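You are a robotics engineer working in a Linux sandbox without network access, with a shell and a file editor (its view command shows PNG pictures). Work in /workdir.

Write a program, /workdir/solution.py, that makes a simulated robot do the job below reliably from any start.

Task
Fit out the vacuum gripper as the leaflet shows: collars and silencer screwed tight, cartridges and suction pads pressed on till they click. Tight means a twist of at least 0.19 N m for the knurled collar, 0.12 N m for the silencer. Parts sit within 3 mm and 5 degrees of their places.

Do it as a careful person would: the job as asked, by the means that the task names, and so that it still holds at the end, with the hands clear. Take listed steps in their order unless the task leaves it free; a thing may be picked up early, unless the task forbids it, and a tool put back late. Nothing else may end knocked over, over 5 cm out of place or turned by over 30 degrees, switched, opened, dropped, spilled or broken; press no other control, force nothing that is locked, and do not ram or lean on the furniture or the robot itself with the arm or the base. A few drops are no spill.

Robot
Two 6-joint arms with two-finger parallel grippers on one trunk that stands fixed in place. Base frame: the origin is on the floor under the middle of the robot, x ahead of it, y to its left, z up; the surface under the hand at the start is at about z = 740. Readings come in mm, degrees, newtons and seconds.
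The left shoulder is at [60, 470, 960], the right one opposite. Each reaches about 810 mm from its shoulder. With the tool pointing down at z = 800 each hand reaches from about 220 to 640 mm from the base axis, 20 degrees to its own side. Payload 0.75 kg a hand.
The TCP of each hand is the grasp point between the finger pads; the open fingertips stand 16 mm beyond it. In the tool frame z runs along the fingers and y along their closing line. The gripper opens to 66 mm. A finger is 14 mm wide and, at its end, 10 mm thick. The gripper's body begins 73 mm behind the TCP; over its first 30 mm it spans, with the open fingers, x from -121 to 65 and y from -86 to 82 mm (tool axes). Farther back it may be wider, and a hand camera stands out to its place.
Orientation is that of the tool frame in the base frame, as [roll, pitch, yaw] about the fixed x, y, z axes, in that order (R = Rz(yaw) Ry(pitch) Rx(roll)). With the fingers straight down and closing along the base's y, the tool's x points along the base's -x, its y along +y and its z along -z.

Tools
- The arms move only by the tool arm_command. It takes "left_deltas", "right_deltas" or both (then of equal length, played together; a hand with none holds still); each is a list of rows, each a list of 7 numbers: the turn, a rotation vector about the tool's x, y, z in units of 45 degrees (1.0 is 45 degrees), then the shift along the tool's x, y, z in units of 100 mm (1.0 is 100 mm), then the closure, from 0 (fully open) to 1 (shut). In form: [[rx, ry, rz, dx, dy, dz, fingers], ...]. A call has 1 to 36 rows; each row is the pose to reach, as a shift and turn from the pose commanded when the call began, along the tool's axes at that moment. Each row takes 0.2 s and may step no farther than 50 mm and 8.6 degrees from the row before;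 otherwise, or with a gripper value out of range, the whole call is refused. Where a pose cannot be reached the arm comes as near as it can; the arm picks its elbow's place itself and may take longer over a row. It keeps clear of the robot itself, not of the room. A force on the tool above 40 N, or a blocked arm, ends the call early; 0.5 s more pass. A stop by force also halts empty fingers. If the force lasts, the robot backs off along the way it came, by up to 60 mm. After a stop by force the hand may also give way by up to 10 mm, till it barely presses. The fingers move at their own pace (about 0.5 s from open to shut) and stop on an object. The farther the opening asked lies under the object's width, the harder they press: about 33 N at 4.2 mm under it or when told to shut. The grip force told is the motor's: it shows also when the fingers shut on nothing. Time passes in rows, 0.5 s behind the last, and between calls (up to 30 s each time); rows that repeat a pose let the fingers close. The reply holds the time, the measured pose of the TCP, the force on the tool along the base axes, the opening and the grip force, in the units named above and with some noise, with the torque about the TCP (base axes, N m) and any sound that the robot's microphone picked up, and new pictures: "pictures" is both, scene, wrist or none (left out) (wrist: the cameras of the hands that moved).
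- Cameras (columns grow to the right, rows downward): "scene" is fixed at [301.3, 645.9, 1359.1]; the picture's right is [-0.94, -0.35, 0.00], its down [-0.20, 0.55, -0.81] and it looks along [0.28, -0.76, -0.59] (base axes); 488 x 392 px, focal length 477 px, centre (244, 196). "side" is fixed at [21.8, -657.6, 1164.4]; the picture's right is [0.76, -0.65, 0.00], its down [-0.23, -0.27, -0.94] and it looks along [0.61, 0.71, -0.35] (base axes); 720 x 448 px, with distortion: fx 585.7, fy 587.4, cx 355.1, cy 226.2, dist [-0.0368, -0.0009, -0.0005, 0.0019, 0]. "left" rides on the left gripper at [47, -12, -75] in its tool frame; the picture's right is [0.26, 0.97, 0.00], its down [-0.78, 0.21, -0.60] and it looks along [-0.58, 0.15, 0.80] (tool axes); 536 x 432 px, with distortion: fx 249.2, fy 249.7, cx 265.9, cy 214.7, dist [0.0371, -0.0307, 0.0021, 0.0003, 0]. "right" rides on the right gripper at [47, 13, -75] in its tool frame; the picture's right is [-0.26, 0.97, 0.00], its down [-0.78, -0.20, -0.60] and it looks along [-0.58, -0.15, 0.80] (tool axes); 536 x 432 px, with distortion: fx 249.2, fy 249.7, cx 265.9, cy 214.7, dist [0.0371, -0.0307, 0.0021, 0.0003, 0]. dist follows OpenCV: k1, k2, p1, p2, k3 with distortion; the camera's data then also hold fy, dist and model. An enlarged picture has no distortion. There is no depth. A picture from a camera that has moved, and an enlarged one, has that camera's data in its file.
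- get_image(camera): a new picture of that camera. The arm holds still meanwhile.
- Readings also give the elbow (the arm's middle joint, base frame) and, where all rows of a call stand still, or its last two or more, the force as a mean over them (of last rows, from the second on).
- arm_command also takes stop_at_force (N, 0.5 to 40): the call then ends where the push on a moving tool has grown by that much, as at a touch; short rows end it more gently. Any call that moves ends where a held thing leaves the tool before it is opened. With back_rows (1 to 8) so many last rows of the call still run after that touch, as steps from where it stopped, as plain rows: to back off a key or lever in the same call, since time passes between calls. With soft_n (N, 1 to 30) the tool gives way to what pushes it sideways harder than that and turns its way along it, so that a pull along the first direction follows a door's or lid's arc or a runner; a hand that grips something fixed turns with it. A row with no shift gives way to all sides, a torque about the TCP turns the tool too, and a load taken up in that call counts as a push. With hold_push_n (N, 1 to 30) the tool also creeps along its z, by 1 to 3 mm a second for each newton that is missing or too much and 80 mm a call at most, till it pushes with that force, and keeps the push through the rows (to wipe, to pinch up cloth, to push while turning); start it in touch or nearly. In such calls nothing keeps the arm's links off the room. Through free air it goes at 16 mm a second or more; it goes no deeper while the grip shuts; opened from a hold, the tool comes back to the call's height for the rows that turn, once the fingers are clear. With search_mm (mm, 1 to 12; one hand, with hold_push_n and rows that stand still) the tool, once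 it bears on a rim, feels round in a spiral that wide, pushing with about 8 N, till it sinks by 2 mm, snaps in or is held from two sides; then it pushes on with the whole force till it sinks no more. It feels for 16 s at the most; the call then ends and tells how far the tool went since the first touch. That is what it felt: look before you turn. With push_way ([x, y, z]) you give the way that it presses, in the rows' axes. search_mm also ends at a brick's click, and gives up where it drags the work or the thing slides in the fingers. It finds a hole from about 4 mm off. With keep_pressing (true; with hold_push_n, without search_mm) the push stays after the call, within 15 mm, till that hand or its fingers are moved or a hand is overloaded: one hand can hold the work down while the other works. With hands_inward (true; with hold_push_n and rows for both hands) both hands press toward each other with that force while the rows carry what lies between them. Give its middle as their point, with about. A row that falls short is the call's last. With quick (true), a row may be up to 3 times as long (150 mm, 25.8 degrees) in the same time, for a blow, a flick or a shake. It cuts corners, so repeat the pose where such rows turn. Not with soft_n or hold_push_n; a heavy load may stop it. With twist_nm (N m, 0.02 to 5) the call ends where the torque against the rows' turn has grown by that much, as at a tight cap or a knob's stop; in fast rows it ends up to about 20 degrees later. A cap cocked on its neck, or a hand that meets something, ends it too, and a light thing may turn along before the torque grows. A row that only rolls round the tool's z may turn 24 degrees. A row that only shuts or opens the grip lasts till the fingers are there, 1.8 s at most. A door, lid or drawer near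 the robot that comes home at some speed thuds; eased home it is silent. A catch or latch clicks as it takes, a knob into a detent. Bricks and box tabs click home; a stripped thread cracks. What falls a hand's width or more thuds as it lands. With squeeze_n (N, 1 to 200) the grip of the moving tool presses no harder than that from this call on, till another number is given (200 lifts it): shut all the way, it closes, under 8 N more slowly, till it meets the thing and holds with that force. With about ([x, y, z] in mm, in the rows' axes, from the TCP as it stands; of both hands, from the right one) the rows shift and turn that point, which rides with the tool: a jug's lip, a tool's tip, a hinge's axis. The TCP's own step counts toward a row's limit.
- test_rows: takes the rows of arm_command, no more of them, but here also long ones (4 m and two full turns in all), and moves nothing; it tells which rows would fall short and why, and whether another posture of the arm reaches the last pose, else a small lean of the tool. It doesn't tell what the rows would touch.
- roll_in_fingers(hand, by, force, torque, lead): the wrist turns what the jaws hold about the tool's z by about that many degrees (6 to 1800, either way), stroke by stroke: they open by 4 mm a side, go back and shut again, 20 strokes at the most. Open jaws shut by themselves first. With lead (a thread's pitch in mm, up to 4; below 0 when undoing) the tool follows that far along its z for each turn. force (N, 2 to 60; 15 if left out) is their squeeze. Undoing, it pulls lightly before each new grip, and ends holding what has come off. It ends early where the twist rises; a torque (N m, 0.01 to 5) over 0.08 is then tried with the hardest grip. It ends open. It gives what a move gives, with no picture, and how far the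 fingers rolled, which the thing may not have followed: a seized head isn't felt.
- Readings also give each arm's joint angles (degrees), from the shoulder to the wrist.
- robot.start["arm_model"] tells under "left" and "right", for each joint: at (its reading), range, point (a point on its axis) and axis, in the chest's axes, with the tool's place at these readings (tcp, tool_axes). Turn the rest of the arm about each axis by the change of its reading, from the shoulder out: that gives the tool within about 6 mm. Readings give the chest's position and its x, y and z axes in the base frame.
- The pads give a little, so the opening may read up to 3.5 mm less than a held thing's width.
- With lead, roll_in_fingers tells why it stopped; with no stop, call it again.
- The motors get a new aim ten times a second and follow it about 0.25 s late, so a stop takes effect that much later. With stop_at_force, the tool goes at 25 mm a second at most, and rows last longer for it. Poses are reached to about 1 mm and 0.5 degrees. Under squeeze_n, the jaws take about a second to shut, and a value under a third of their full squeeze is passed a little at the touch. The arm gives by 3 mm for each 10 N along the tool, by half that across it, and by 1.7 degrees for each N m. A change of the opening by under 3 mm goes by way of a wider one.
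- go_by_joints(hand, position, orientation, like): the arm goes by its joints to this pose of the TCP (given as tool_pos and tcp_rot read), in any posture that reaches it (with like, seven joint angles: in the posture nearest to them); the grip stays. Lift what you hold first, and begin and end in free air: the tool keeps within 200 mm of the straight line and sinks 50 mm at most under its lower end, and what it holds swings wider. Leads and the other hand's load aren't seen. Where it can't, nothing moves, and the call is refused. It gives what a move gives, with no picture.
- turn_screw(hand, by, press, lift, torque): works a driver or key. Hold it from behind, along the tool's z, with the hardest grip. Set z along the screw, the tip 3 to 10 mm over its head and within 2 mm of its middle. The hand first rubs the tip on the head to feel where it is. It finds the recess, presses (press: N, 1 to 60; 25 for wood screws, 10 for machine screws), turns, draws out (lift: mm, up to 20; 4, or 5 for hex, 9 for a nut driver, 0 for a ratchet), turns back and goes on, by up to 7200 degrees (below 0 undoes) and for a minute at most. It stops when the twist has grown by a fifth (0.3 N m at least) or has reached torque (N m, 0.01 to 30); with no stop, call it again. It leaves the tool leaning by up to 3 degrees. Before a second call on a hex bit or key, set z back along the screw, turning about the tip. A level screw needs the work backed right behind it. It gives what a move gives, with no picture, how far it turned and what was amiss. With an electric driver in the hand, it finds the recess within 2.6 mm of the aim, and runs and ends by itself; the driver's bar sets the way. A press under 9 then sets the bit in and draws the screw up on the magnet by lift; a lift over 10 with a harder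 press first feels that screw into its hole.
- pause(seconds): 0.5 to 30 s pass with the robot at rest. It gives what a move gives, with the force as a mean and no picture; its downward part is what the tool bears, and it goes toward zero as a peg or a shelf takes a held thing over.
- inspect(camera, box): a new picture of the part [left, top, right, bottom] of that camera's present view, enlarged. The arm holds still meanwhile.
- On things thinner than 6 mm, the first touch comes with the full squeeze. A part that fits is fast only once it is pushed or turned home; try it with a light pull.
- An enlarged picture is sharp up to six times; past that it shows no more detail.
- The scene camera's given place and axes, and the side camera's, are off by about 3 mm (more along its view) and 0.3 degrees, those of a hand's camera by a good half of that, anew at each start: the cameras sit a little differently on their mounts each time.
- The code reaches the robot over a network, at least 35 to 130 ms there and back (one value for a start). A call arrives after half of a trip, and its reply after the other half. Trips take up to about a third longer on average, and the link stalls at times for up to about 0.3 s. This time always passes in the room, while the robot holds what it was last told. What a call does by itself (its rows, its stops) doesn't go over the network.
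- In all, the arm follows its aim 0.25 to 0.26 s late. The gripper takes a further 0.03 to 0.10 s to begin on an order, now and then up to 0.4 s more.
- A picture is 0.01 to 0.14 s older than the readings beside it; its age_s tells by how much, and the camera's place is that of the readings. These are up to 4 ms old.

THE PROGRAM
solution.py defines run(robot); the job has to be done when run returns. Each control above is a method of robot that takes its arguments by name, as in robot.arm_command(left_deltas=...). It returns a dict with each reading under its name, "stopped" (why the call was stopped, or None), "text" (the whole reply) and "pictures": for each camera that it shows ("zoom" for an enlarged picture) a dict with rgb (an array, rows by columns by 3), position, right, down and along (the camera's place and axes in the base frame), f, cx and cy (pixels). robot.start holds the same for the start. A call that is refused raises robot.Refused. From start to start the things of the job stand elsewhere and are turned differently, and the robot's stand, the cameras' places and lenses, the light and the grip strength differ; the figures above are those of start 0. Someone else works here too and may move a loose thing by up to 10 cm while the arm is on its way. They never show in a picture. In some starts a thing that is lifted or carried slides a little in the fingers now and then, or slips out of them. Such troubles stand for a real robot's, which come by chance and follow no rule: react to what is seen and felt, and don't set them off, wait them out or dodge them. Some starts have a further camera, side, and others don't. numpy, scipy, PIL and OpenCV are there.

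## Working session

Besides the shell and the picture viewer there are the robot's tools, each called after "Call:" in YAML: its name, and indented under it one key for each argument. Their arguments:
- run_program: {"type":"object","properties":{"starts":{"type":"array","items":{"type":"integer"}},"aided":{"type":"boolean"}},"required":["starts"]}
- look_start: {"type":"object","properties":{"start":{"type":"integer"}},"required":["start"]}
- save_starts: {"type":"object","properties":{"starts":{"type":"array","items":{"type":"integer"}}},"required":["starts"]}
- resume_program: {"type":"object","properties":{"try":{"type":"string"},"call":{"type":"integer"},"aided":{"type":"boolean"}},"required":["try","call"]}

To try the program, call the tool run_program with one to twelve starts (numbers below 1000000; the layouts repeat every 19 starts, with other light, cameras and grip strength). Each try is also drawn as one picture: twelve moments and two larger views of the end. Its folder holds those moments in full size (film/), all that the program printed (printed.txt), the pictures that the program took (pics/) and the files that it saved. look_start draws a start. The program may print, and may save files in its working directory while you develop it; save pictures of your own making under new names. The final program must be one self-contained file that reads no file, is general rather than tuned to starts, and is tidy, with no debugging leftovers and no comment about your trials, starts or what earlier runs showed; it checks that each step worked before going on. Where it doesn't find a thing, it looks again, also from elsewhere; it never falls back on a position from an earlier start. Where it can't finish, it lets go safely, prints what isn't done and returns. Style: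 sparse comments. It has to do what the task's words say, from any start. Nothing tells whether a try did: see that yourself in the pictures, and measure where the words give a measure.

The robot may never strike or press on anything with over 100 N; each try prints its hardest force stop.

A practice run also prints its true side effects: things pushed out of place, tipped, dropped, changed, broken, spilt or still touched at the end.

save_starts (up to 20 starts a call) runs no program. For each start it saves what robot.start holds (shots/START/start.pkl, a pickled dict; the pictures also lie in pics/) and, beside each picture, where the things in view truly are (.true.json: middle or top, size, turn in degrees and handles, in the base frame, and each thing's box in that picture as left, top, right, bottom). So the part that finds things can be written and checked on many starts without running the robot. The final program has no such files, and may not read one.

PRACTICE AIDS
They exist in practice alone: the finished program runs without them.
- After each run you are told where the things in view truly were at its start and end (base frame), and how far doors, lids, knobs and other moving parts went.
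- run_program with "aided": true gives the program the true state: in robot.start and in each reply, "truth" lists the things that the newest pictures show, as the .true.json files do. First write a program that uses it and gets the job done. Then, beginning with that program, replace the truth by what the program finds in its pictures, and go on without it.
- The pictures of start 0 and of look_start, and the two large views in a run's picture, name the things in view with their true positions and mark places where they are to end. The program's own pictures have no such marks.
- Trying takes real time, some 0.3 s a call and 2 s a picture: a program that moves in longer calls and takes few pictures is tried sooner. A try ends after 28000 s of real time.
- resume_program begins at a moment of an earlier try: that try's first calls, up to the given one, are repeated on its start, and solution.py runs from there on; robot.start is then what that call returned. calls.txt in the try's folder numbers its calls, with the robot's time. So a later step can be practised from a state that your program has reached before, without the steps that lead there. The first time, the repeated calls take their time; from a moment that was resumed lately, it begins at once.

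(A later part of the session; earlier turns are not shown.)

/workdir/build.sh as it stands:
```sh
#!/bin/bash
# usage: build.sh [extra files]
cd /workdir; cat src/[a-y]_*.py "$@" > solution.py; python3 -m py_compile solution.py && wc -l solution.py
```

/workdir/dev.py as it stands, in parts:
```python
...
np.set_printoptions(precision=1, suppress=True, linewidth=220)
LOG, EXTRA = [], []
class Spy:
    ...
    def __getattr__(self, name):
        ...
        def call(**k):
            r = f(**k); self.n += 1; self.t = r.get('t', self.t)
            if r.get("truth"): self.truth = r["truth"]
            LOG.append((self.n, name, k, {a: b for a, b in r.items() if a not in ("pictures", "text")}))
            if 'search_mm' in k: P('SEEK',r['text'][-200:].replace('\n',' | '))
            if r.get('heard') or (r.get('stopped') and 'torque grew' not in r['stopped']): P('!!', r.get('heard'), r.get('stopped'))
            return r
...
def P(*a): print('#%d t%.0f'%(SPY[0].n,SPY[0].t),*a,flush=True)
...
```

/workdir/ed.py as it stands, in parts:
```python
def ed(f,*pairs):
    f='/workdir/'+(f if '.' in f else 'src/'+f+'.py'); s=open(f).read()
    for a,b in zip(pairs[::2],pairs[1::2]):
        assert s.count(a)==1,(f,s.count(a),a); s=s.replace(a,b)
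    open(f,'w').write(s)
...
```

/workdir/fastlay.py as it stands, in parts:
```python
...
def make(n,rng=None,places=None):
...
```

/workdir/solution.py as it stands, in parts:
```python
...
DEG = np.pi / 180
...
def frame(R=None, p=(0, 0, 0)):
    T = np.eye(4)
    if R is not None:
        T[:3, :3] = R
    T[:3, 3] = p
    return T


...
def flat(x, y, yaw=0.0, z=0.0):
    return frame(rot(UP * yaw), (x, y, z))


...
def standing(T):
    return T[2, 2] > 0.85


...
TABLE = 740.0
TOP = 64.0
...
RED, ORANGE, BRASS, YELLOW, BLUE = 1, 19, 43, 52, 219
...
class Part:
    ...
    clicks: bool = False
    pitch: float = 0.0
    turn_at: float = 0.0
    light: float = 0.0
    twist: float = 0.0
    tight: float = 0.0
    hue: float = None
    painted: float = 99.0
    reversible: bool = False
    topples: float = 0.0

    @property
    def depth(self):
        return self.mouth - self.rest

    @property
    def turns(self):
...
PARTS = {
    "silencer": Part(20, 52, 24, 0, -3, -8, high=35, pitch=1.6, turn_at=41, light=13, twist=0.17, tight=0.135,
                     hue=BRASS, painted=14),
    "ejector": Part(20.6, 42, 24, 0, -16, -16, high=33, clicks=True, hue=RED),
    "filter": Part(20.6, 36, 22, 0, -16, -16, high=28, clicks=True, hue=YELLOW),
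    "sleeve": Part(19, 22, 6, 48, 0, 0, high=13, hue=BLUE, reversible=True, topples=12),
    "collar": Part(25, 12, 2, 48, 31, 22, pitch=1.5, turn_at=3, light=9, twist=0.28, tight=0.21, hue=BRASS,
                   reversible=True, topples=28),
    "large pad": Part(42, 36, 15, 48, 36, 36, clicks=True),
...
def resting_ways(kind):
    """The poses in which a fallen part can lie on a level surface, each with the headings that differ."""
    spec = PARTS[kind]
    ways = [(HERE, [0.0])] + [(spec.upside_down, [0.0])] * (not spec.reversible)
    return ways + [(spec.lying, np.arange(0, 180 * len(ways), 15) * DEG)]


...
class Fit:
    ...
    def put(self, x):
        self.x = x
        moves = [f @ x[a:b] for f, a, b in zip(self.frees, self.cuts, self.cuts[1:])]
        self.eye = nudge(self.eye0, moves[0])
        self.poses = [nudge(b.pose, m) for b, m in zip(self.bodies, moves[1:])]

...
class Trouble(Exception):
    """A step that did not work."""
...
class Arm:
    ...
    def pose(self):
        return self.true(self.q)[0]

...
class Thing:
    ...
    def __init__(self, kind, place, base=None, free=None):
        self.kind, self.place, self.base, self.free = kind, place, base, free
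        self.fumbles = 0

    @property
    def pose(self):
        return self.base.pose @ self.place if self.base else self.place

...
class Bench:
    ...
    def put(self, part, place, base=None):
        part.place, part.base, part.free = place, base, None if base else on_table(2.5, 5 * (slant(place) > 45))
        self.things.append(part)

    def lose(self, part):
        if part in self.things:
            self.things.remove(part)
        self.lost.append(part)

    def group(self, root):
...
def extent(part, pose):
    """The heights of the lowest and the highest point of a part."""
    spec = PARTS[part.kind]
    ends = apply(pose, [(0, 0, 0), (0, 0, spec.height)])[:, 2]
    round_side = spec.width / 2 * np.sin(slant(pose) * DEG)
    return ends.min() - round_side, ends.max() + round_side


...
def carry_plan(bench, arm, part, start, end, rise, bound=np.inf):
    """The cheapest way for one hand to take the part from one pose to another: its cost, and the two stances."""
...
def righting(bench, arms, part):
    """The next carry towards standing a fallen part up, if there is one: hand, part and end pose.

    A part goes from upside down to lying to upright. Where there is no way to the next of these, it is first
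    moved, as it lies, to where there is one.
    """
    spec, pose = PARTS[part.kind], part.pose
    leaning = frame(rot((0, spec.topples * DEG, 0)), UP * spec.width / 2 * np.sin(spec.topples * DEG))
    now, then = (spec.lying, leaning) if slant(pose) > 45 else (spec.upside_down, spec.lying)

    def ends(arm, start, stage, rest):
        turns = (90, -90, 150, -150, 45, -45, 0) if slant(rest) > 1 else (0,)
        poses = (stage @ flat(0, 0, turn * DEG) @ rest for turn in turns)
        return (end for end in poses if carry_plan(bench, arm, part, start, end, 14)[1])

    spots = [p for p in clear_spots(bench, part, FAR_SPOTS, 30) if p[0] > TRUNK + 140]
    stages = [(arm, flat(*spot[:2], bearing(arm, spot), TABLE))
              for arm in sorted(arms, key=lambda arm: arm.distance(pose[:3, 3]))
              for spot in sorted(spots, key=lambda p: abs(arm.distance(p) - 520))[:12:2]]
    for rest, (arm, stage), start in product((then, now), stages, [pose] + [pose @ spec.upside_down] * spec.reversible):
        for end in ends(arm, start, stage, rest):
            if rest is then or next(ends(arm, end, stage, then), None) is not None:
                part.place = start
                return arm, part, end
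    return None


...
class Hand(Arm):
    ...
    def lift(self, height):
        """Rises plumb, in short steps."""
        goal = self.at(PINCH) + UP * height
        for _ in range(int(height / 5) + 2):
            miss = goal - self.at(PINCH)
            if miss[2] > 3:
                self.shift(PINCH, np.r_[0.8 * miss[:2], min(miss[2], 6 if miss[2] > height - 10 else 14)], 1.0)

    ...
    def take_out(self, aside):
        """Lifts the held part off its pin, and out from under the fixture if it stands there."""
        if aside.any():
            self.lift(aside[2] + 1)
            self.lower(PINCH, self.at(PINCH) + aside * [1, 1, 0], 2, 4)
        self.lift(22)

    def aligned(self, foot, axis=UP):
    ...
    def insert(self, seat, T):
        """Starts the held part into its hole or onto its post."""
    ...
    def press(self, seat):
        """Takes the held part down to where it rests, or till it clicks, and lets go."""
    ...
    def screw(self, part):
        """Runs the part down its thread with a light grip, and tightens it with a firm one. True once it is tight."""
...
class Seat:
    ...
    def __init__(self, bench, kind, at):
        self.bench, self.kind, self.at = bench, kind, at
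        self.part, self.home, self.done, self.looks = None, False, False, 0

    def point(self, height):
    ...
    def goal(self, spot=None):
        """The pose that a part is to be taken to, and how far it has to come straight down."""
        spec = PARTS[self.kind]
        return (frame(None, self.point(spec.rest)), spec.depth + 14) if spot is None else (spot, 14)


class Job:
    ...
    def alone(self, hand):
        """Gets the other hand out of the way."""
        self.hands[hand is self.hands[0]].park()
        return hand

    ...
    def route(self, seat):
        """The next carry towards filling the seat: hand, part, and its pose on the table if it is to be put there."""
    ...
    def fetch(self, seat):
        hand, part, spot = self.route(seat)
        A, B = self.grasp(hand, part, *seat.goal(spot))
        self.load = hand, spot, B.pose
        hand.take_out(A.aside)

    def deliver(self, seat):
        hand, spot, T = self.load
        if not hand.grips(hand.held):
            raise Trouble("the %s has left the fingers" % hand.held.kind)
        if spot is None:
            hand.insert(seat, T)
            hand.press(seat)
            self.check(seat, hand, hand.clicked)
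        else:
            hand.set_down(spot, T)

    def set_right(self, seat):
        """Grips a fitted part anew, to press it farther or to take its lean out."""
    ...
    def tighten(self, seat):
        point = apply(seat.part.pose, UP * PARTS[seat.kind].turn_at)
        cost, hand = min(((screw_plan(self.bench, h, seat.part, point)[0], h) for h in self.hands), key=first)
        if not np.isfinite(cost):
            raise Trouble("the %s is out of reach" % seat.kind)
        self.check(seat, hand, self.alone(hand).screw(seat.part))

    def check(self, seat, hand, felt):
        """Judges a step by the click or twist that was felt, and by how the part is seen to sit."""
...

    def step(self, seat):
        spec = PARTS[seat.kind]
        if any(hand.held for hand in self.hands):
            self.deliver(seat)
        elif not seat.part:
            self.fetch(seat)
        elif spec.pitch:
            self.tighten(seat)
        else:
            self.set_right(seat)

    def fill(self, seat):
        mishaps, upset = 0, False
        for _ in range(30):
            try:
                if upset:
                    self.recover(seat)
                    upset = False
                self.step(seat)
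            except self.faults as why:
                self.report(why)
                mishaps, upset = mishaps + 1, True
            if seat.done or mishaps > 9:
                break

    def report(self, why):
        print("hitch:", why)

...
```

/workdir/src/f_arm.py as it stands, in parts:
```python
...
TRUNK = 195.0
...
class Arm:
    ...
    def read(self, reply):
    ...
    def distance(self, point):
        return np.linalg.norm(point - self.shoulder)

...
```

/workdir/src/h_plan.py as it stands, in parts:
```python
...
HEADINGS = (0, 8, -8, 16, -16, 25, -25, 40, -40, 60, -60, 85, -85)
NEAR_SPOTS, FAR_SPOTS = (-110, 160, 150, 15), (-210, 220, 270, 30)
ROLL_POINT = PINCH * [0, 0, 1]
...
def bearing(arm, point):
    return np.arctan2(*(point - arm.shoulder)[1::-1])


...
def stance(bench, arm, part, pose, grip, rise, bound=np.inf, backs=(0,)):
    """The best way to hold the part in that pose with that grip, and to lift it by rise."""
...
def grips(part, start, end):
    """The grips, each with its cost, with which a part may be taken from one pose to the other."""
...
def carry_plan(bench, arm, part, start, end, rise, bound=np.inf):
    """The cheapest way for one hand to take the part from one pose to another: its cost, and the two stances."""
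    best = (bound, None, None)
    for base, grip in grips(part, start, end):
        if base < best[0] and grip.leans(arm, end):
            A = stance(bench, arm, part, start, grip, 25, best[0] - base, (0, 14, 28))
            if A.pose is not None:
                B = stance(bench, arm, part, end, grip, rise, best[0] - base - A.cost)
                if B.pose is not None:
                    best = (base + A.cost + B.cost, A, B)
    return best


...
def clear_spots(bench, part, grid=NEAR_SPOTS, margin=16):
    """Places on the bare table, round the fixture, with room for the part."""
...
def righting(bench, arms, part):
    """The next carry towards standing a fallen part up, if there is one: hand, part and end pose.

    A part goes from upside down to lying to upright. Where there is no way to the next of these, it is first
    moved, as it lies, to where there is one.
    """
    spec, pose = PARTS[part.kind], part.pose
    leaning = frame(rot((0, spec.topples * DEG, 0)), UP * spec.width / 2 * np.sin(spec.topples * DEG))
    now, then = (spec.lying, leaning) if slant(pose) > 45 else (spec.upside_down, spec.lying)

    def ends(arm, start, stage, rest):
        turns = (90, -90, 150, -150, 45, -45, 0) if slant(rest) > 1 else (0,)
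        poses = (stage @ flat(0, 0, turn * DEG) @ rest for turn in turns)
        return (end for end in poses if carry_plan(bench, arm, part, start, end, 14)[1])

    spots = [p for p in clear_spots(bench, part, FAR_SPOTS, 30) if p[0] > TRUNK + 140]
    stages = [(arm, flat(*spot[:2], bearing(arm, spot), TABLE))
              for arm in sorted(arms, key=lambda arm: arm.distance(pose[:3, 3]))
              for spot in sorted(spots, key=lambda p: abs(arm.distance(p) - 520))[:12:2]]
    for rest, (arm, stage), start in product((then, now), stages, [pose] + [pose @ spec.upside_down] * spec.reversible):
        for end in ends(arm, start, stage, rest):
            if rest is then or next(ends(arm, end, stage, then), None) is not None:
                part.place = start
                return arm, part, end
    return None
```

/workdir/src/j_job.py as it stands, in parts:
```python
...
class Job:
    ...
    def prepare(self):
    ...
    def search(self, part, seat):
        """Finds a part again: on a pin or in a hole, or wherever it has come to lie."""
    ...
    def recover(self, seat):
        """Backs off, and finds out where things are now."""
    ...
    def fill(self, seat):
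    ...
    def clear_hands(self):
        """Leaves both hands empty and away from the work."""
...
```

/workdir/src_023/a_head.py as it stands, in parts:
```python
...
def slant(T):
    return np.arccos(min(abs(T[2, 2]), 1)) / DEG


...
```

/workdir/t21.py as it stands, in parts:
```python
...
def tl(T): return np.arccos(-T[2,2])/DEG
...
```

View /workdir/v/flip1.png

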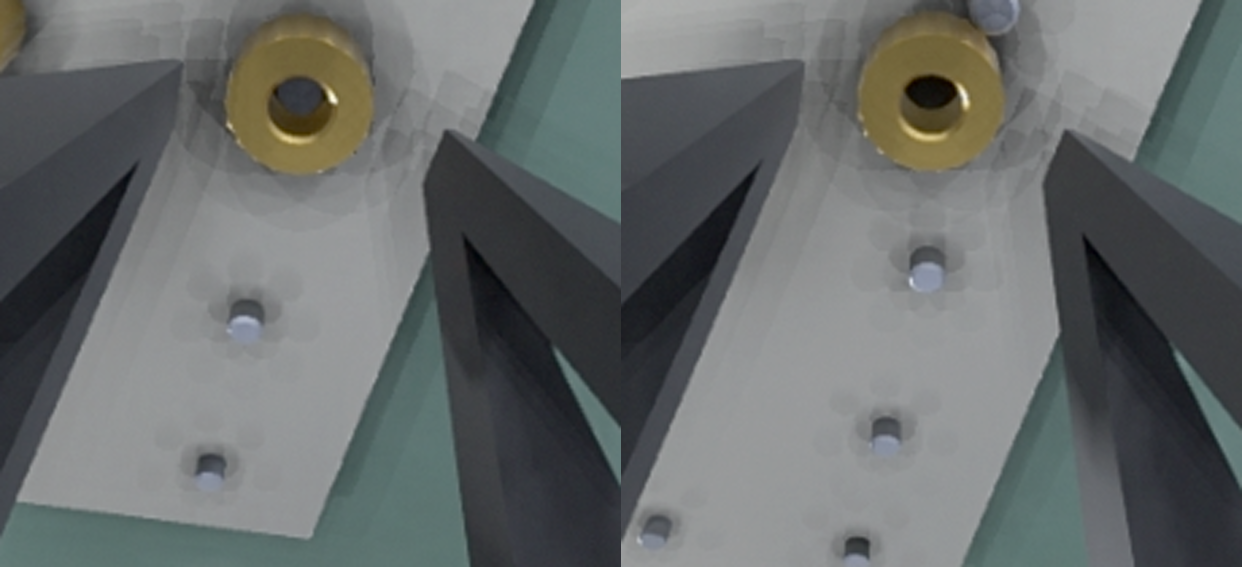

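```bash
cd /workdir && python3 - <<'E'
import glob,re
for f in sorted(glob.glob('runs/0[12]*/out.txt')):
    L=open(f).read().split('\n')
    for i,l in enumerate(L):
        if 'TROUBLE' in l and ('left the' in l or 'not where' in l):
            s=next((m for m in L[i:i+8] if 'SEARCH' in m),''); fo=next((m for m in L[i:i+60] if 'found' in m),'')
            if '022_' in f: continue
            print(f.split('/')[1],'slip' if 'left the' in l else 'moved',' '.join(s.split()[3:4]),re.sub(r'.*found','',fo)[:48], '180' if ', 180)' in fo else '', '90' if re.search(r', (8\d|9\d)\)',fo) else '')
E
grep -hE "SET.*slant 90" runs/022_*/out.txt | wc -l; grep -E "RESULT" runs/022_*/out.txt | grep -E "collar|sleeve" | cut -c1-170; cat t57.py; cat fastlay.py
```

```text
012_start5 moved    
012_start7 slip    
013_start0 slip    
013_start0 slip    
013_start0 slip    
013_start6 slip    
013_start6 moved    
013_start9 moved    
013_start9 moved    
017_start2 slip    
017_start5 slip    
017_start5 slip    
017_start5 slip    
017_start5 slip    
017_start5 slip    
017_start5 slip    
017_start5 slip    
017_start5 slip    
017_start6 moved ejector  [409.6 -46.1 740. ] [0. 0. 1.] None [([400.0, -  
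017_start9 slip    
017_start9 slip    
017_start9 slip    
017_start9 slip    
017_start9 slip    
017_start9 slip    
017_start9 slip    
017_start9 slip    
017_start9 slip    
019_start0 slip    
019_start11 slip silencer  [575.3 -46.2 750. ] [-0.  1.  0.] None [([570.0  90
019_start12 slip collar  [437.6 322.4 754. ] [0. 0. 1.] sleeve board [([  
019_start13 moved silencer  [520.3  20.8 814. ] [-0.8 -0.6  0. ] None [([49  90
019_start13 slip collar  [505.3 226.9 754. ] [0. 0. 1.] sleeve board [([  
019_start13 slip    
019_start15 moved collar  [341.1  33.8 754. ] [0. 0. 1.] sleeve board [([  90
019_start15 moved collar  [341.   33.9 754. ] [0. 0. 1.] sleeve board [([  90
019_start15 moved collar  [341.   33.9 754. ] [0. 0. 1.] sleeve board [([  90
019_start15 moved collar  [341.   33.9 754. ] [0. 0. 1.] sleeve board [([  90
019_start15 moved collar  [341.   33.9 754. ] [0. 0. 1.] sleeve board [([  90
019_start15 moved collar  [341.1  33.9 754. ] [0. 0. 1.] sleeve board [([  90
019_start15 moved collar  [341.1  33.8 754. ] [0. 0. 1.] sleeve board [([  90
019_start15 moved    
019_start3 slip    
020_start11 slip    
020_start17 moved sleeve  [425.5  86.  740. ] [0. 0. 1.] None [([460.0, 1  
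020_start17 slip    
020_start21 slip collar  [460.1 234.2 754. ] [0. 0. 1.] sleeve board [([  
020_start21 moved collar  [460.  234.1 754. ] [0. 0. 1.] sleeve board [([  
020_start21 moved collar  [460.  234.1 754. ] [0. 0. 1.] sleeve board [([  
020_start21 moved collar  [460.  234.2 754. ] [0. 0. 1.] sleeve board [([  
020_start21 moved collar  [460.  234.1 754. ] [0. 0. 1.] sleeve board [([  
020_start21 moved collar  [459.9 234.2 754. ] [0. 0. 1.] sleeve board [([  
020_start21 moved collar  [460.  234.2 754. ] [0. 0. 1.] sleeve board [([  
020_start21 moved collar  [460.  234.2 754. ] [0. 0. 1.] sleeve board [([  
020_start21 moved    
020_start24 slip    
020_start24 slip    
020_start24 slip    
020_start24 slip    
020_start24 slip    
020_start24 slip    
020_start24 slip   [461.7 170.2 754. ] [0. 0. 1.] sleeve board [([  
020_start24 slip   [461.7 170.2 754. ] [0. 0. 1.] sleeve board [([  
020_start24 slip collar  [461.7 170.2 754. ] [0. 0. 1.] sleeve board [([  
020_start24 slip collar  [461.7 170.2 754. ] [0. 0. 1.] sleeve board [([  
020_start25 slip    
020_start28 slip    
020_start31 slip    
020_start31 moved large  [339.3 -59.3 776. ] [ 0. -0. -1.] None [([513.0 180 
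021_start110 moved    
023_start17 moved sleeve  [414.3  70.5 740. ] [0. 0. 1.] None [([460.0, 1  
023_start17 slip collar  [448.1 167.8 754. ] [0. 0. 1.] sleeve board [([  
023_start19 slip collar  [496.9 253.1 754. ] [0. 0. 1.] None [([540.0, 2  
023_start22 slip collar  [476.3 290.4 754. ] [0. 0. 1.] sleeve board [([  
023_start31 moved ejector  [278.3  11.8 740. ] [0. 0. 1.] None [([288.0, 1  
025_start21 slip collar  [494.4 276.8 754. ] [0. 0. 1.] None [([488.0, 2 180 
025_start21 moved collar  [441.1 105.3 740. ] [0. 0. 1.] None [([434.0, 1 180 
025_start21 slip collar  [493.6 253.2 754. ] [0. 0. 1.] None [([560.0, - 180 
025_start23 moved sleeve  [ 277.1 -102.1  740. ] [0. 0. 1.] None [([271.0  
8
runs/022_start0/out.txt:#413 t622 RESULT sleeve steps 0 True true spacer s [634.0, 198.0, 765.0] d[-1.   0.9  0. ] yaw 93.0 tilt 0
runs/022_start0/out.txt:#554 t847 RESULT collar steps 0 True true knurled  [503.0, 244.0, 760.0] d[-1.3  0.2  0. ] yaw 79.0 tilt 0
runs/022_start13/out.txt:#238 t401 RESULT sleeve steps 0 True true spacer s [594.0, 187.0, 765.0] d[-3.4  2.   0. ] yaw 95.0 tilt 0
runs/022_start13/out.txt:#275 t459 RESULT collar steps 0 True true knurled  [487.0, 236.0, 760.0] d[-3.3  2.   0. ] yaw 118.0 tilt 0
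runs/022_start4/out.txt:#492 t998 RESULT collar steps 0 True true knurled  [284.0, 82.0, 760.0] d[ 8.7 -1.6  0. ] yaw 97.0 tilt 0
runs/022_start4/out.txt:#532 t1059 RESULT sleeve steps 0 True true spacer s [471.0, 175.0, 765.0] d[ 9.5 -2.3  0. ] yaw 91.0 tilt 0
runs/022_start8/out.txt:#110 t236 RESULT sleeve steps 0 True true spacer s [570.0, 247.0, 765.0] d[3.3 4.9 0. ] yaw 74.0 tilt 0
runs/022_start8/out.txt:#468 t844 RESULT collar steps 0 True true knurled  [461.0, 235.0, 764.0] d[6.7 9.7 4. ] yaw 75.0 tilt 23
from fastlay import *
def play(job,upto=99):
    b=job.bench; out=[]
    for seat in job.seats[:upto]:
        spec=PARTS[seat.kind]; s=seat.kind[:3]+' '
        try:
            for _ in range(10):
                if seat.part: break
                hand,part,spot=job.route(seat)
                end,rise=seat.goal(spot)
                c,A,B=carry_plan(b,hand,part,part.pose,end,rise); s+='%s%s%.0f%s%s'%('' if part.kind==seat.kind else '<%s>'%part.kind,hand.side[0],tl(A.pose),'*' if A.aside.any() else '','H' if spec.high and part.kind==seat.kind and A.point[2]>spec.high-.5 else '')
                if spot is None: part.base=b.frame; part.place=flat(*seat.at,0,TOP+spec.rest); seat.part=part
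                else: part.base=None; part.place=spot; s+='()'
            if not seat.part: s+=' LOOP'
            elif spec.pitch:
                pt=apply(seat.part.pose,UP*spec.turn_at); (c,T,half,op),h=min(((screw_plan(b,h,seat.part,pt),h) for h in job.hands),key=lambda p:p[0][0]); s+=' S%s%.0f%s'%(h.side[0],tl(T),'' if half==140 else '/%d'%half)
        except Exception as e: s+=' FAIL '+str(e)
        out.append(s)
    return '|'.join(out)
if __name__=='__main__':
    rng=np.random.default_rng(int(sys.argv[1])); upto=int(sys.argv[2])
    for n in map(int,sys.argv[3:]):
        t0=time.process_time(); s=play(make(n,rng),upto); print(n,'%.0fs'%(time.process_time()-t0),s,flush=True)
from t21 import *
import t21
LAY=pickle.load(open('v/layouts.pkl','rb'))
FK=Fake(0)
def make(n,rng=None,places=None):
    job=Job(FK); b=job.bench
    for t,p in zip((b.frame,b.leaflet,*b.boards),places or LAY[n]): t.place=p.copy()
    b.bare_table=lambda P,m: np.ones(len(P))
    if rng is not None:
        for h in job.hands:
            h.error[:6]=rng.normal(0,1,6)*DEG*[1,1,1,2,2,2]; h.error[6:9]=rng.normal(0,1,3)*[4,4,2]
        for t in b.boards: t.place=nudge(t.place,np.r_[rng.normal(0,1.5,2),0,0,0,rng.normal(0,.01)])
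    return job
def limit(bench,arm,poses,opening,without,rise):
    P,keep=hand_points(arm.side,opening); best=(30,'',None)
    for T in poses:
        W=apply(T,P); d=W[:,2]-TABLE-keep; best=min(best,(d.min(),'table',P[d.argmin()]),key=first)
        for t in bench.things:
            if t not in without:
                d=t.shape.distance(apply(inv(t.pose),W),rise)-keep; best=min(best,(d.min(),t.kind,P[d.argmin()]),key=first)
    return best
```

```bash
cd /workdir && rm -rf src_024 && cp -r src src_024 && cat ed.py | head -20 && python3 - <<'E'
from ed import *
ed('g_bench','''        self.fumbles = 0
''','''        self.fumbles, self.either_end = 0, False
''','''            self.things.remove(part)
        self.lost.append(part)''','''            self.things.remove(part)
        part.either_end = PARTS[part.kind].ends_alike
        self.lost.append(part)''')
ed('c_model','    reversible: bool = False','    ends_alike: bool = False',
 'hue=BLUE, reversible=True','hue=BLUE, ends_alike=True','''                   reversible=True, topples=28''','''                   ends_alike=True, topples=28''',
 '(not spec.reversible)','(not spec.ends_alike)')
ed('h_plan','[pose @ spec.upside_down] * spec.reversible','[pose @ spec.upside_down] * part.either_end')
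ed('i_hand','''        """Lifts the held part off its pin, and out from under the fixture if it stands there."""
''','''        """Lifts the held part off its pin or post, and out from under the fixture if it stands there."""
        low = extent(self.held, self.pose @ self.hold)[0] - TABLE
''','''        self.lift(22)
''','''        self.lift(22 if low < TOP - 5 else max(TOP + 58 - low, 22))
''')
ed('j_job','''        self.part, self.home, self.done, self.looks = None, False, False, 0
''','''        self.part, self.looks = None, 0
        self.turned = self.home = self.done = False

    @property
    def slid(self):
        """Whether the part has come down over its thread without being turned, as an upside-down collar does."""
        spec = PARTS[self.kind]
        return spec.ends_alike and not self.turned and self.part.place[2, 3] - TOP < (spec.rest + spec.home) / 2
''','''            hand.insert(seat, T)
            hand.press(seat)
''','''            hand.insert(seat, T)
            seat.turned = False
            hand.press(seat)
''','''        self.check(seat, hand, self.alone(hand).screw(seat.part))
''','''        seat.turned = True
        seat.turned = self.alone(hand).screw(seat.part)
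        self.check(seat, hand, seat.turned)
        if not seat.turned:
            raise Trouble("the %s does not come tight" % seat.kind)

    def turn_over(self, seat):
        """Takes off a part that its thread does not catch. Should it hold fast after all, it is screwed next."""
        part, seat.part, seat.turned = seat.part, None, True
        self.report("the %s is upside down" % seat.kind)
        self.bench.things.remove(part)
        self.bench.put(part, part.pose @ PARTS[seat.kind].upside_down)
        part.either_end = False
        self.fetch(seat)
''','''        elif spec.pitch:
            self.tighten(seat)
        else:
            self.set_right(seat)
''','''        elif not PARTS[seat.kind].pitch:
            self.set_right(seat)
        elif seat.slid:
            self.turn_over(seat)
        else:
            self.tighten(seat)
''','''    def step(self, seat):
        spec = PARTS[seat.kind]
''','''    def step(self, seat):
''','for _ in range(30):','for _ in range(50):')
E
./build.sh; grep -n reversible solution.py
cat > t60.py <<'E'
from fastlay import *
def play(job,k):
    b=job.bench; out=[]
    for seat in job.seats[:7+k]:
        spec=PARTS[seat.kind]
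        part=next(t for t in b.things if t.kind==seat.kind and t.base is not b.frame)
        part.base=b.frame; part.place=flat(*seat.at,0,TOP+spec.home); seat.part=part
    seat=job.seats[7+k]; spec=PARTS['collar']
    part=next(t for t in b.things if t.kind=='collar' and t.base is not b.frame)
    b.things.remove(part); b.put(part,b.frame.pose@flat(*seat.at,0,TOP+22)@spec.upside_down); s=''
    try:
        for _ in range(8):
            t0=time.process_time(); hand,part,spot=job.route(seat); end,rise=seat.goal(spot)
            c,A,B=carry_plan(b,hand,part,part.pose,end,rise)
            s+=' %s%s %.0f>%.0f c%.0f %s %.0fs;'%('' if part.kind=='collar' else part.kind,hand.side[0],tl(A.pose),tl(B.pose),c,'' if spot is None else '%s/%.0f'%(spot[:2,3].round(),np.arccos(spot[2,2])/DEG),time.process_time()-t0)
            if spot is None: break
            b.things.remove(part); b.put(part,flat(*spot[:2,3],0,TABLE) if standing(spot) else spot)
    except Trouble as e: s+=' FAIL '+str(e)
    return s
rng=np.random.default_rng(int(sys.argv[1]))
for n in map(int,sys.argv[2:]):
    for k in range(4): print(n,k,play(make(n,rng),k),flush=True)
E
(timeout 560 python3 t60.py 1 0 4 12 16 > o1.txt 2>&1 &) ; timeout 560 python3 t60.py 2 1 7 15 17 > o2.txt 2>&1; cat o1.txt o2.txt
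```

```text
def ed(f,*pairs):
    f='/workdir/'+(f if '.' in f else 'src/'+f+'.py'); s=open(f).read()
    for a,b in zip(pairs[::2],pairs[1::2]):
        assert s.count(a)==1,(f,s.count(a),a); s=s.replace(a,b)
    open(f,'w').write(s)
def cut(f,a,b,new):
    f='/workdir/'+(f if '.' in f else 'src/'+f+'.py'); s=open(f).read(); i=s.index(a); j=s.index(b,i+1) if b else len(s)
    open(f,'w').write(s[:i]+new+s[j:])
1930 solution.py
0 0  l 48>42 c24 [387. 135.]/90 2s; l 38>32 c36 [391. 139.]/28 4s; l 18>18 c22  2s;
0 1  l 42>48 c24 [387. 105.]/90 2s; l 12>12 c23 [395. 113.]/90 78s; l 30>32 c11 [391. 109.]/28 1s; l 6>6 c10  2s;
0 2  r 48>42 c24 [ 386. -127.]/90 3s; r 22>51 c47 [ 390. -131.]/28 3s; r 21>21 c29  3s;
0 3  r 66>27 c41 [ 394. -135.]/90 2s; r 42>21 c20 [ 390. -131.]/28 2s; r 3>3 c8  1s;
4 0  l 60>30 c27 [549. 188.]/90 2s; l 30>32 c15 [552. 193.]/28 1s; l 12>12 c18  2s;
4 1  l 60>30 c28 [549. 188.]/90 4s; l 30>32 c18 [552. 193.]/28 2s; l 0>0 c5  1s;
1 0  l 54>36 c24 [531. 280.]/90 3s; l 30>32 c11 [533. 285.]/28 1s; l 0>0 c4  0s;
1 1  l 54>36 c24 [531. 280.]/90 2s; l 30>32 c11 [533. 285.]/28 1s; l 0>0 c4  0s;
1 2  r 48>42 c24 [ 538. -260.]/90 1s; r 18>44 c13 [ 535. -255.]/28 1s; r 3>3 c7  1s;
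1 3  r 60>32 c39 [ 359. -200.]/90 2s; r 24>39 c20 [ 355. -195.]/28 1s; r 0>0 c4  1s;
7 0  l 48>42 c24 [476. 236.]/90 2s; l 30>32 c11 [479. 241.]/28 1s; l 0>0 c4  0s;
7 1  l 48>42 c24 [476. 236.]/90 5s; l 30>32 c11 [479. 241.]/28 1s; l 0>0 c4  0s;
7 2  r 60>32 c40 [484. -63.]/90 1s; l 32>33 c34 [479. 241.]/28 34s; l 36>36 c41  25s;
7 3  r 60>32 c39 [484. -63.]/90 3s; l 32>33 c33 [479. 241.]/28 42s; l 21>21 c27  2s;
15 0  r 48>42 c24 [ 570. -401.]/90 2s; r 30>32 c11 [ 569. -395.]/28 1s; r 0>0 c6  1s;
15 1  r 42>48 c24 [ 570. -401.]/90 4s; r 30>32 c11 [ 569. -395.]/28 1s; r 0>0 c4  0s;
15 2  r 48>42 c24 [ 570. -401.]/90 1s; r 30>32 c11 [ 569. -395.]/28 1s; r 0>0 c4  0s;
15 3  r 54>36 c25 [ 482. -160.]/90 3s; r 27>39 c37 [ 478. -155.]/28 2s; r 0>0 c4  0s;
17 0  l 48>42 c24 [355.  74.]/90 1s; l 24>38 c12 [360.  78.]/28 1s; l 15>15 c22  2s;
17 1  l 42>48 c24 [355.  74.]/90 2s; l 24>38 c12 [360.  78.]/28 1s; l 0>0 c4  0s;
17 2  r 66>27 c41 [ 364. -106.]/90 2s; r 36>27 c20 [ 360. -102.]/28 2s; r 21>21 c27  3s;
17 3  r 66>27 c41 [ 364. -106.]/90 1s; r 36>27 c20 [ 360. -102.]/28 1s; r 0>0 c6  1s;
```

```bash
cd /workdir && pkill -f t60.py; python3 - <<'E'
from ed import *
ed('h_plan','''    def ends(arm, start, stage, rest):
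        turns = (90, -90, 150, -150, 45, -45, 0) if slant(rest) > 1 else (0,)
        poses = (stage @ flat(0, 0, turn * DEG) @ rest for turn in turns)
        return (end for end in poses if carry_plan(bench, arm, part, start, end, 14)[1])

    spots = [p for p in clear_spots(bench, part, FAR_SPOTS, 30) if p[0] > TRUNK + 140]
    stages = [(arm, flat(*spot[:2], bearing(arm, spot), TABLE))
              for arm in sorted(arms, key=lambda arm: arm.distance(pose[:3, 3]))
              for spot in sorted(spots, key=lambda p: abs(arm.distance(p) - 520))[:12:2]]
    for rest, (arm, stage), start in product((then, now), stages, [pose] + [pose @ spec.upside_down] * part.either_end):
        for end in ends(arm, start, stage, rest):
            if rest is then or next(ends(arm, end, stage, then), None) is not None:
                part.place = start
                return arm, part, end
    return None
''','''    spots = [p for p in clear_spots(bench, part, FAR_SPOTS, 30) if p[0] > TRUNK + 140]

    def ends(arm, start, rest, places):
        usable = [grip for _, grip in grips(part, start, rest)
                  if stance(bench, arm, part, start, grip, 25, backs=BACKS).pose is not None]
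        for place, turn in product(places, (90, -90, 150, -150, 45, -45, 0) if slant(rest) > 1 else (0,)):
            end = flat(*place[:2], bearing(arm, place) + turn * DEG, TABLE) @ rest
            if any(stance(bench, arm, part, end, grip, 14).pose is not None for grip in usable):
                yield place, end

    arms = sorted(arms, key=lambda arm: arm.distance(pose[:3, 3]))
    for rest, arm, start in product((then, now), arms, [pose] + [pose @ spec.upside_down] * part.either_end):
        for place, end in ends(arm, start, rest, sorted(spots, key=lambda p: abs(arm.distance(p) - 520))[:12:2]):
            if rest is then or next(ends(arm, end, then, [place]), None):
                part.place = start
                return arm, part, end
    return None
''','best[0] - base, (0, 14, 28))','best[0] - base, BACKS)','''NEAR_SPOTS, FAR_SPOTS =''','''BACKS = (0, 14, 28)
NEAR_SPOTS, FAR_SPOTS =''','''.pose is not None]
        for place''','''.pose is not None]
        for place''','''spec.upside_down, spec.lying)

    spots''','''spec.upside_down, spec.lying)
    spots''')
E
./build.sh; (timeout 280 python3 t60.py 1 4 12 > o1.txt 2>&1 &) ; timeout 280 python3 t60.py 2 16 7 0 > o2.txt 2>&1; sleep 20; cat o1.txt o2.txt
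```

```text
1932 solution.py
4 0  l 60>30 c27 [549. 188.]/90 2s; l 30>32 c16 [552. 193.]/28 2s; l 12>12 c19  2s;
4 1  l 54>36 c24 [549. 188.]/90 4s; l 30>32 c11 [552. 193.]/28 1s; l 0>0 c4  0s;
4 2  r 54>36 c24 [ 526. -202.]/90 1s; r 0>0 c0 [ 520. -192.]/90 6s; r 30>32 c11 [ 523. -197.]/28 2s; r 0>0 c4  0s;
4 3  r 54>36 c24 [ 526. -202.]/90 2s; r 0>0 c0 [ 520. -192.]/90 6s; r 30>32 c11 [ 523. -197.]/28 1s; r 0>0 c4  0s;
12 0  l 54>36 c24 [527. 386.]/90 2s; l 30>32 c11 [528. 392.]/28 1s; l 0>0 c4  0s;
12 1  l 54>36 c24 [527. 386.]/90 1s; l 30>32 c11 [528. 392.]/28 1s; l 0>0 c4  0s;
12 2  l 54>36 c24 [527. 386.]/90 1s; l 30>32 c11 [528. 392.]/28 1s; l 9>9 c13  1s;
12 3  l 54>36 c24 [527. 386.]/90 2s; l 30>32 c11 [528. 392.]/28 1s; l 0>0 c4  0s;
16 0  l 48>42 c24 [569. 326.]/90 3s; l 30>32 c11 [571. 332.]/28 1s; l 0>0 c4  0s;
16 1  l 48>42 c24 [569. 326.]/90 1s; l 30>32 c11 [571. 332.]/28 1s; l 0>0 c4  0s;
16 2  r 48>42 c24 [ 368. -214.]/90 1s; r 30>32 c11 [ 365. -210.]/28 1s; r 18>18 c24  2s;
16 3  r 42>48 c24 [ 368. -214.]/90 1s; r 30>32 c11 [ 365. -210.]/28 1s; r 0>0 c4  0s;
7 0  l 48>42 c24 [476. 236.]/90 1s; l 30>32 c11 [479. 241.]/28 1s; l 0>0 c4  0s;
7 1  l 48>42 c24 [476. 236.]/90 3s; l 30>32 c11 [479. 241.]/28 1s; l 0>0 c4  0s;
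7 2  r 60>32 c40 [484. -63.]/90 2s; l 32>33 c34 [479. 241.]/28 3s; l 36>36 c41  18s;
7 3  r 60>32 c39 [484. -63.]/90 3s; l 32>33 c33 [479. 241.]/28 2s; l 21>21 c27  2s;
0 0  l 48>42 c24 [387. 105.]/90 2s; l 12>12 c23 [395. 113.]/90 12s; l 30>32 c11 [391. 109.]/28 2s; l 15>15 c19  1s;
0 1  l 42>48 c24 [356. 105.]/90 2s; l 12>50 c15 [361. 109.]/28 2s; l 0>0 c4  0s;
0 2  r 48>42 c24 [ 386. -127.]/90 2s; r 27>38 c26 [ 390. -131.]/28 3s; r 21>21 c27  3s;
0 3  r 66>27 c41 [ 394. -135.]/90 1s; r 42>21 c20 [ 390. -131.]/28 3s; r 3>3 c9  1s;
```

```bash
cd /workdir && python3 - <<'E'
from ed import *
ed('h_plan','''    now, then = (spec.lying, leaning) if slant(pose) > 45 else (spec.upside_down, spec.lying)
''','''    if slant(pose) > 45:
        plans = [[leaning], [spec.lying, leaning]]
    else:
        plans = [[spec.lying, leaning], [spec.lying], [spec.upside_down, spec.lying]]
''','''    for rest, arm, start in product((then, now), arms, [pose]''','''    for (rest, *later), arm, start in product(plans, arms, [pose]''',
'''            if rest is then or next(ends(arm, end, then, [place]), None):''','''            if all(next(ends(arm, end, then, [place]), None) for then in later):''')
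ed('dev.py','''            r = f(**k); self.n += 1''','''            if self.n > LIMIT[0]: raise RuntimeError('too many calls')
            r = f(**k); self.n += 1''','LOG, EXTRA = [], []','LOG, EXTRA, LIMIT = [], [], [2400]')
E
cat > e14.py <<'E'

def main(robot):
    job=Job(robot); job.prepare(); b=job.bench
    for seat in job.seats[:11]:
        if seat.kind=='collar':
            P('===== FLIP')
            part=next(t for t in b.things if t.kind=='collar' and t.base in b.boards)
            b.things.remove(part); b.put(part,part.pose@PARTS['collar'].upside_down); upset=False
            for k in range(14):
                try:
                    if upset: job.recover(seat); upset=False
                    if part in b.things and standing(part.pose): break
                    job.step(seat)
                except job.faults as why: job.report(why); upset=True
        job.fill(seat)
    job.clear_hands()
E
./build.sh dev.py e14.py; awk 'length>120' src/*.py; timeout 200 python3 t60.py 1 4 0
```

```text
2041 solution.py
4 0  l 60>30 c27 [549. 188.]/90 3s; l 30>32 c16 [552. 193.]/28 1s; l 12>12 c19  1s;
4 1  l 54>36 c24 [549. 188.]/90 3s; l 30>32 c11 [552. 193.]/28 1s; l 0>0 c4  0s;
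4 2  r 60>30 c29 [ 615. -353.]/90 9s; r 30>32 c15 [ 523. -197.]/28 2s; r 0>0 c4  0s;
4 3  r 60>30 c27 [ 615. -353.]/90 12s; r 30>32 c13 [ 523. -197.]/28 1s; r 0>0 c4  0s;
0 0  l 48>42 c24 [387. 135.]/90 3s; l 38>32 c36 [391. 139.]/28 4s; l 18>18 c22  2s;
0 1  l 42>48 c24 [387. 135.]/90 5s; l 38>32 c36 [391. 139.]/28 5s; l 0>0 c6  0s;
0 2  r 48>42 c24 [ 386. -127.]/90 3s; r 27>38 c26 [ 390. -131.]/28 2s; r 21>21 c27  2s;
0 3  r 66>27 c41 [ 365. -104.]/90 3s; r 48>16 c21 [ 360. -101.]/28 2s; r 0>0 c4  1s;
```

Call:
run_program:
  starts: [0,4]
  aided: true

```text
start 0: the program ran to its end; ended at 1348 s after 508 calls; force stops 0; side effects: none; picture: runs/026_start0/film.png
truly, at the start (base frame, mm): spacer sleeve middle [654.0, 229.0, 765.0], turned 86.0 degrees; spacer sleeve middle [649.0, 169.0, 765.0], turned 86.0 degrees; spacer sleeve middle [598.0, 233.0, 765.0], turned 86.0 degrees; spacer sleeve middle [594.0, 173.0, 765.0], turned 86.0 degrees; knurled collar middle [542.0, 237.0, 760.0], turned 86.0 degrees; large suction pad middle [536.0, -201.0, 772.0], turned 79.0 degrees; knurled collar middle [538.0, 177.0, 760.0], turned 86.0 degrees; large suction pad middle [450.0, -257.0, 772.0], turned 79.0 degrees; knurled collar middle [486.0, 241.0, 760.0], turned 86.0 degrees; small suction pad middle [522.0, -272.0, 772.0], turned 79.0 degrees; knurled collar middle [482.0, 181.0, 760.0], turned 86.0 degrees; small suction pad middle [464.0, -186.0, 772.0], turned 79.0 degrees; silencer middle [612.0, -253.0, 784.0], turned 79.0 degrees; ejector cartridge middle [621.0, -206.0, 771.0], turned 79.0 degrees; filter cartridge middle [602.0, -300.0, 768.0], turned 79.0 degrees; pad board middle [533.0, -237.0, 753.0], turned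 -101.0 degrees
truly, at the end (base frame, mm): spacer sleeve middle [560.0, -68.0, 815.0], turned 61.0 degrees; spacer sleeve middle [460.0, -68.0, 815.0], turned 58.0 degrees; spacer sleeve middle [560.0, 108.0, 815.0], turned 74.0 degrees; spacer sleeve middle [460.0, 108.0, 815.0], turned 98.0 degrees; knurled collar middle [388.0, -70.0, 746.0], turned 53.0 degrees; large suction pad middle [536.0, -201.0, 772.0], turned 79.0 degrees; knurled collar middle [394.0, 49.0, 746.0], turned 34.0 degrees; large suction pad middle [449.0, -257.0, 772.0], turned 79.0 degrees; knurled collar middle [392.0, -14.0, 746.0], turned 84.0 degrees; small suction pad middle [522.0, -272.0, 772.0], turned 79.0 degrees; knurled collar middle [482.0, 181.0, 760.0], turned 86.0 degrees; small suction pad middle [464.0, -187.0, 772.0], turned 79.0 degrees; silencer middle [510.0, 20.0, 822.0], turned 105.0 degrees; ejector cartridge middle [511.0, 64.0, 809.0], turned 104.0 degrees; filter cartridge middle [510.0, -24.0, 806.0], turned 106.0 degrees; pad board middle [533.0, -237.0, 753.0], turned -101.0 degrees
truly, parts that move: brown mailer front wall turns from 90 (shut) to 0 (open) degrees: 0 at the start, 0 to 0 on the way, 0 at the end
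py", line 2022, in run
    try: main(SPY[0])
         ~~~~^^^^^^^^
  File "solution.py", line 2032, in main
    part=next(t for t in b.things if t.kind=='collar' and t.base in b.boards)
StopIteration

start 4: the program ran to its end; ended at 1382 s after 488 calls; force stops 0; side effects: none; picture: runs/026_start4/film.png
truly, at the start (base frame, mm): spacer sleeve middle [460.0, 163.0, 765.0], turned 94.0 degrees; spacer sleeve middle [464.0, 103.0, 765.0], turned 94.0 degrees; spacer sleeve middle [405.0, 159.0, 765.0], turned 94.0 degrees; spacer sleeve middle [409.0, 99.0, 765.0], turned 94.0 degrees; knurled collar middle [349.0, 155.0, 760.0], turned 94.0 degrees; large suction pad middle [435.0, -283.0, 772.0], turned 80.0 degrees; knurled collar middle [353.0, 95.0, 760.0], turned 94.0 degrees; large suction pad middle [350.0, -340.0, 772.0], turned 80.0 degrees; knurled collar middle [293.0, 151.0, 760.0], turned 94.0 degrees; small suction pad middle [423.0, -353.0, 772.0], turned 80.0 degrees; knurled collar middle [297.0, 91.0, 760.0], turned 94.0 degrees; small suction pad middle [362.0, -270.0, 772.0], turned 80.0 degrees; silencer middle [512.0, -333.0, 784.0], turned 80.0 degrees; ejector cartridge middle [520.0, -286.0, 771.0], turned 80.0 degrees; filter cartridge middle [503.0, -380.0, 768.0], turned 80.0 degrees; sleeve board middle [379.0, 127.0, 750.0], turned -86.0 degrees
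truly, at the end (base frame, mm): spacer sleeve middle [460.0, -168.0, 815.0], turned 30.0 degrees; spacer sleeve middle [360.0, -168.0, 815.0], turned 1.0 degrees; spacer sleeve middle [360.0, 9.0, 815.0], turned 79.0 degrees; spacer sleeve middle [460.0, 8.0, 815.0], turned 92.0 degrees; knurled collar middle [562.0, 130.0, 746.0], turned 107.0 degrees; large suction pad middle [435.0, -283.0, 772.0], turned 80.0 degrees; knurled collar middle [561.0, 190.0, 746.0], turned 100.0 degrees; large suction pad middle [349.0, -340.0, 772.0], turned 80.0 degrees; knurled collar middle [291.0, -83.0, 746.0], turned 89.0 degrees; small suction pad middle [422.0, -354.0, 772.0], turned 80.0 degrees; knurled collar middle [297.0, 91.0, 760.0], turned 94.0 degrees; small suction pad middle [362.0, -270.0, 772.0], turned 80.0 degrees; silencer middle [410.0, -80.0, 822.0], turned 112.0 degrees; ejector cartridge middle [411.0, -35.0, 809.0], turned 109.0 degrees; filter cartridge middle [410.0, -123.0, 806.0], turned 130.0 degrees; sleeve board middle [379.0, 127.0, 750.0], turned -86.0 degrees
truly, parts that move: brown mailer left front ear turns from 90 (shut) to 0 (open) degrees: -0 at the start, -0 to -0 on the way, -0 at the end
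py", line 2022, in run
    try: main(SPY[0])
         ~~~~^^^^^^^^
  File "solution.py", line 2032, in main
    part=next(t for t in b.things if t.kind=='collar' and t.base in b.boards)
StopIteration
```

```bash
cd /workdir; ./build.sh; awk '/FLIP/{f=1} f' runs/026_start0/out.txt | grep -vE "^#[0-9]+ t[0-9]+  look" | cut -c1-200 | head -60
```

```text
1935 solution.py
#382 t635 ===== FLIP
#382 t635 route 45.7s left [390.8  49.1 740. ]
#384 t670 PICK left collar [539.6 175.9 754. ] tilt 0  
#388 t675   lower 2 calls [ 0.7 -0.2  2.3] F 1.6
#391 t678   lower 3 calls [-0.6 -0.2  2.5] F 1.3
#392 t679   held o 23.3 [ 2.   0.  -2.5]
#396 t683   lift 4 calls [ 0.5 -0.3 23.8] o 23.3
#396 t683 SET [390.8  49.1 740. ] slant 0 tilt 0
#398 t689   grip 0.64 n34 [-0.3 -0.   0.5] [0.  1.3] o 23.3 true knurled  [389.0, 49.0, 783.0] d[ 1.1 -0.2 -1. ] yaw 34.0 tilt 0
#400 t692   grip 0.65 n34 [-0.1  0.   0.3] [0.1 0.1] o 23.3 true knurled  [392.0, 50.0, 757.0] d[ 1.5  1.7 -1.7] yaw 34.0 tilt 2
#402 t694   lower 2 calls [ 0.  -0.9  1.2] F 2.4
#403 t695   sink 1 calls [ 1.5 -1.   1.8] F 8.6
#405 t697 route 7.8s left [386.9 134.9 752.5]
#407 t715 TROUBLE the collar is out of reach ['fetch', 'grasp']
#411 t723   lift 3 calls [-0.7  0.9 25.9] o 34.4
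#413 t726 route 40.5s left [390.5 -10.9 740. ]
#415 t761 PICK left collar [486.8 239.4 754. ] tilt 6  
#419 t767   lower 2 calls [-0.4 -0.7  2. ] F 1.9
#428 t777   lower 9 calls [-0.7 -0.3  0.6] F 2.2
#429 t778   held o 23.9 [ 1.5  0.  -0.7]
#434 t783   lift 5 calls [ 1.3  0.5 23.6] o 23.9
#434 t783 SET [390.5 -10.9 740. ] slant 0 tilt 6
#436 t789   grip 0.47 n34 [-1.5  0.1 -1.5] [ 0.1 -0. ] o 23.9 true knurled  [393.0, -13.0, 785.0] d[-0.2 -0.5 -1. ] yaw 84.0 tilt 1
#438 t792   grip 0.63 n34 [ 0.  -0.  -0.2] [-0.  -0.2] o 23.9 true knurled  [392.0, -10.0, 757.0] d[ 0.4 -0.9 -1.7] yaw 84.0 tilt 0
#440 t794   lower 2 calls [ 0.7 -2.1  1.8] F 2.2
#442 t796   sink 2 calls [ 1.3 -2.   1.5] F 7.4
#444 t798 route 41.1s left [390.2 -70.9 740. ]
#446 t834 PICK left collar [542.7 235.2 754. ] tilt 18  
#454 t843   lower 6 calls [-0.6  0.4  1.1] F -3.6
#460 t849   lower 6 calls [-0.2  0.2  1.2] F 1.0
#461 t850   held o 22.3 [ 0.7  0.  -1. ]
#464 t853   lift 3 calls [ 0.7 -0.3 24.1] o 22.3
#464 t853 SET [390.2 -70.9 740. ] slant 0 tilt 18
#466 t859   grip 0.63 n36 [-0.9 -0.1 -0.3] [-0.  -2.6] o 22.3 true knurled  [386.0, -69.0, 782.0] d[ 1.3 -0.  -1.3] yaw 53.0 tilt 1
#468 t862   grip 0.58 n36 [-0.1 -0.   0.1] [ 0.  -0.5] o 22.3 true knurled  [391.0, -71.0, 753.0] d[ 1.3  1.6 -0.9] yaw 53.0 tilt 3
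#469 t864   lower 1 calls [0.1 0.1 1.9] F 5.3
#470 t864   sink 1 calls [ 0.1 -0.6  0.7] F 7.2
#472 t866 TROUBLE there is no way to get at the collar ['fetch', 'route', 'make_way']
#478 t902   lift 5 calls [-0.7  0.4 25.2] o 39.2
#480 t906 TROUBLE there is no way to get at the collar ['fetch', 'route', 'make_way']
#482 t937 TROUBLE there is no way to get at the collar ['fetch', 'route', 'make_way']
#484 t969 TROUBLE there is no way to get at the collar ['fetch', 'route', 'make_way']
#486 t1000 TROUBLE there is no way to get at the collar ['fetch', 'route', 'make_way']
#488 t1032 TROUBLE there is no way to get at the collar ['fetch', 'route', 'make_way']
#490 t1063 TROUBLE there is no way to get at the collar ['fetch', 'route', 'make_way']
#490 t1063 ===== collar (50, 88)
#490 t1063 TROUBLE there is no way to get at the collar ['fetch', 'route', 'make_way']
#492 t1095 TROUBLE there is no way to get at the collar ['fetch', 'route', 'make_way']
#494 t1126 TROUBLE there is no way to get at the collar ['fetch', 'route', 'make_way']
#496 t1158 TROUBLE there is no way to get at the collar ['fetch', 'route', 'make_way']
#498 t1190 TROUBLE there is no way to get at the collar ['fetch', 'route', 'make_way']
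#500 t1221 TROUBLE there is no way to get at the collar ['fetch', 'route', 'make_way']
#502 t1253 TROUBLE there is no way to get at the collar ['fetch', 'route', 'make_way']
#504 t1284 TROUBLE there is no way to get at the collar ['fetch', 'route', 'make_way']
#506 t1316 TROUBLE there is no way to get at the collar ['fetch', 'route', 'make_way']
#508 t1348 TROUBLE there is no way to get at the collar ['fetch', 'route', 'make_way']
#508 t1348 done False
#508 t1348 ===== FLIP
Traceback (most recent call last):
  File "solution.py", line 2022, in run
```

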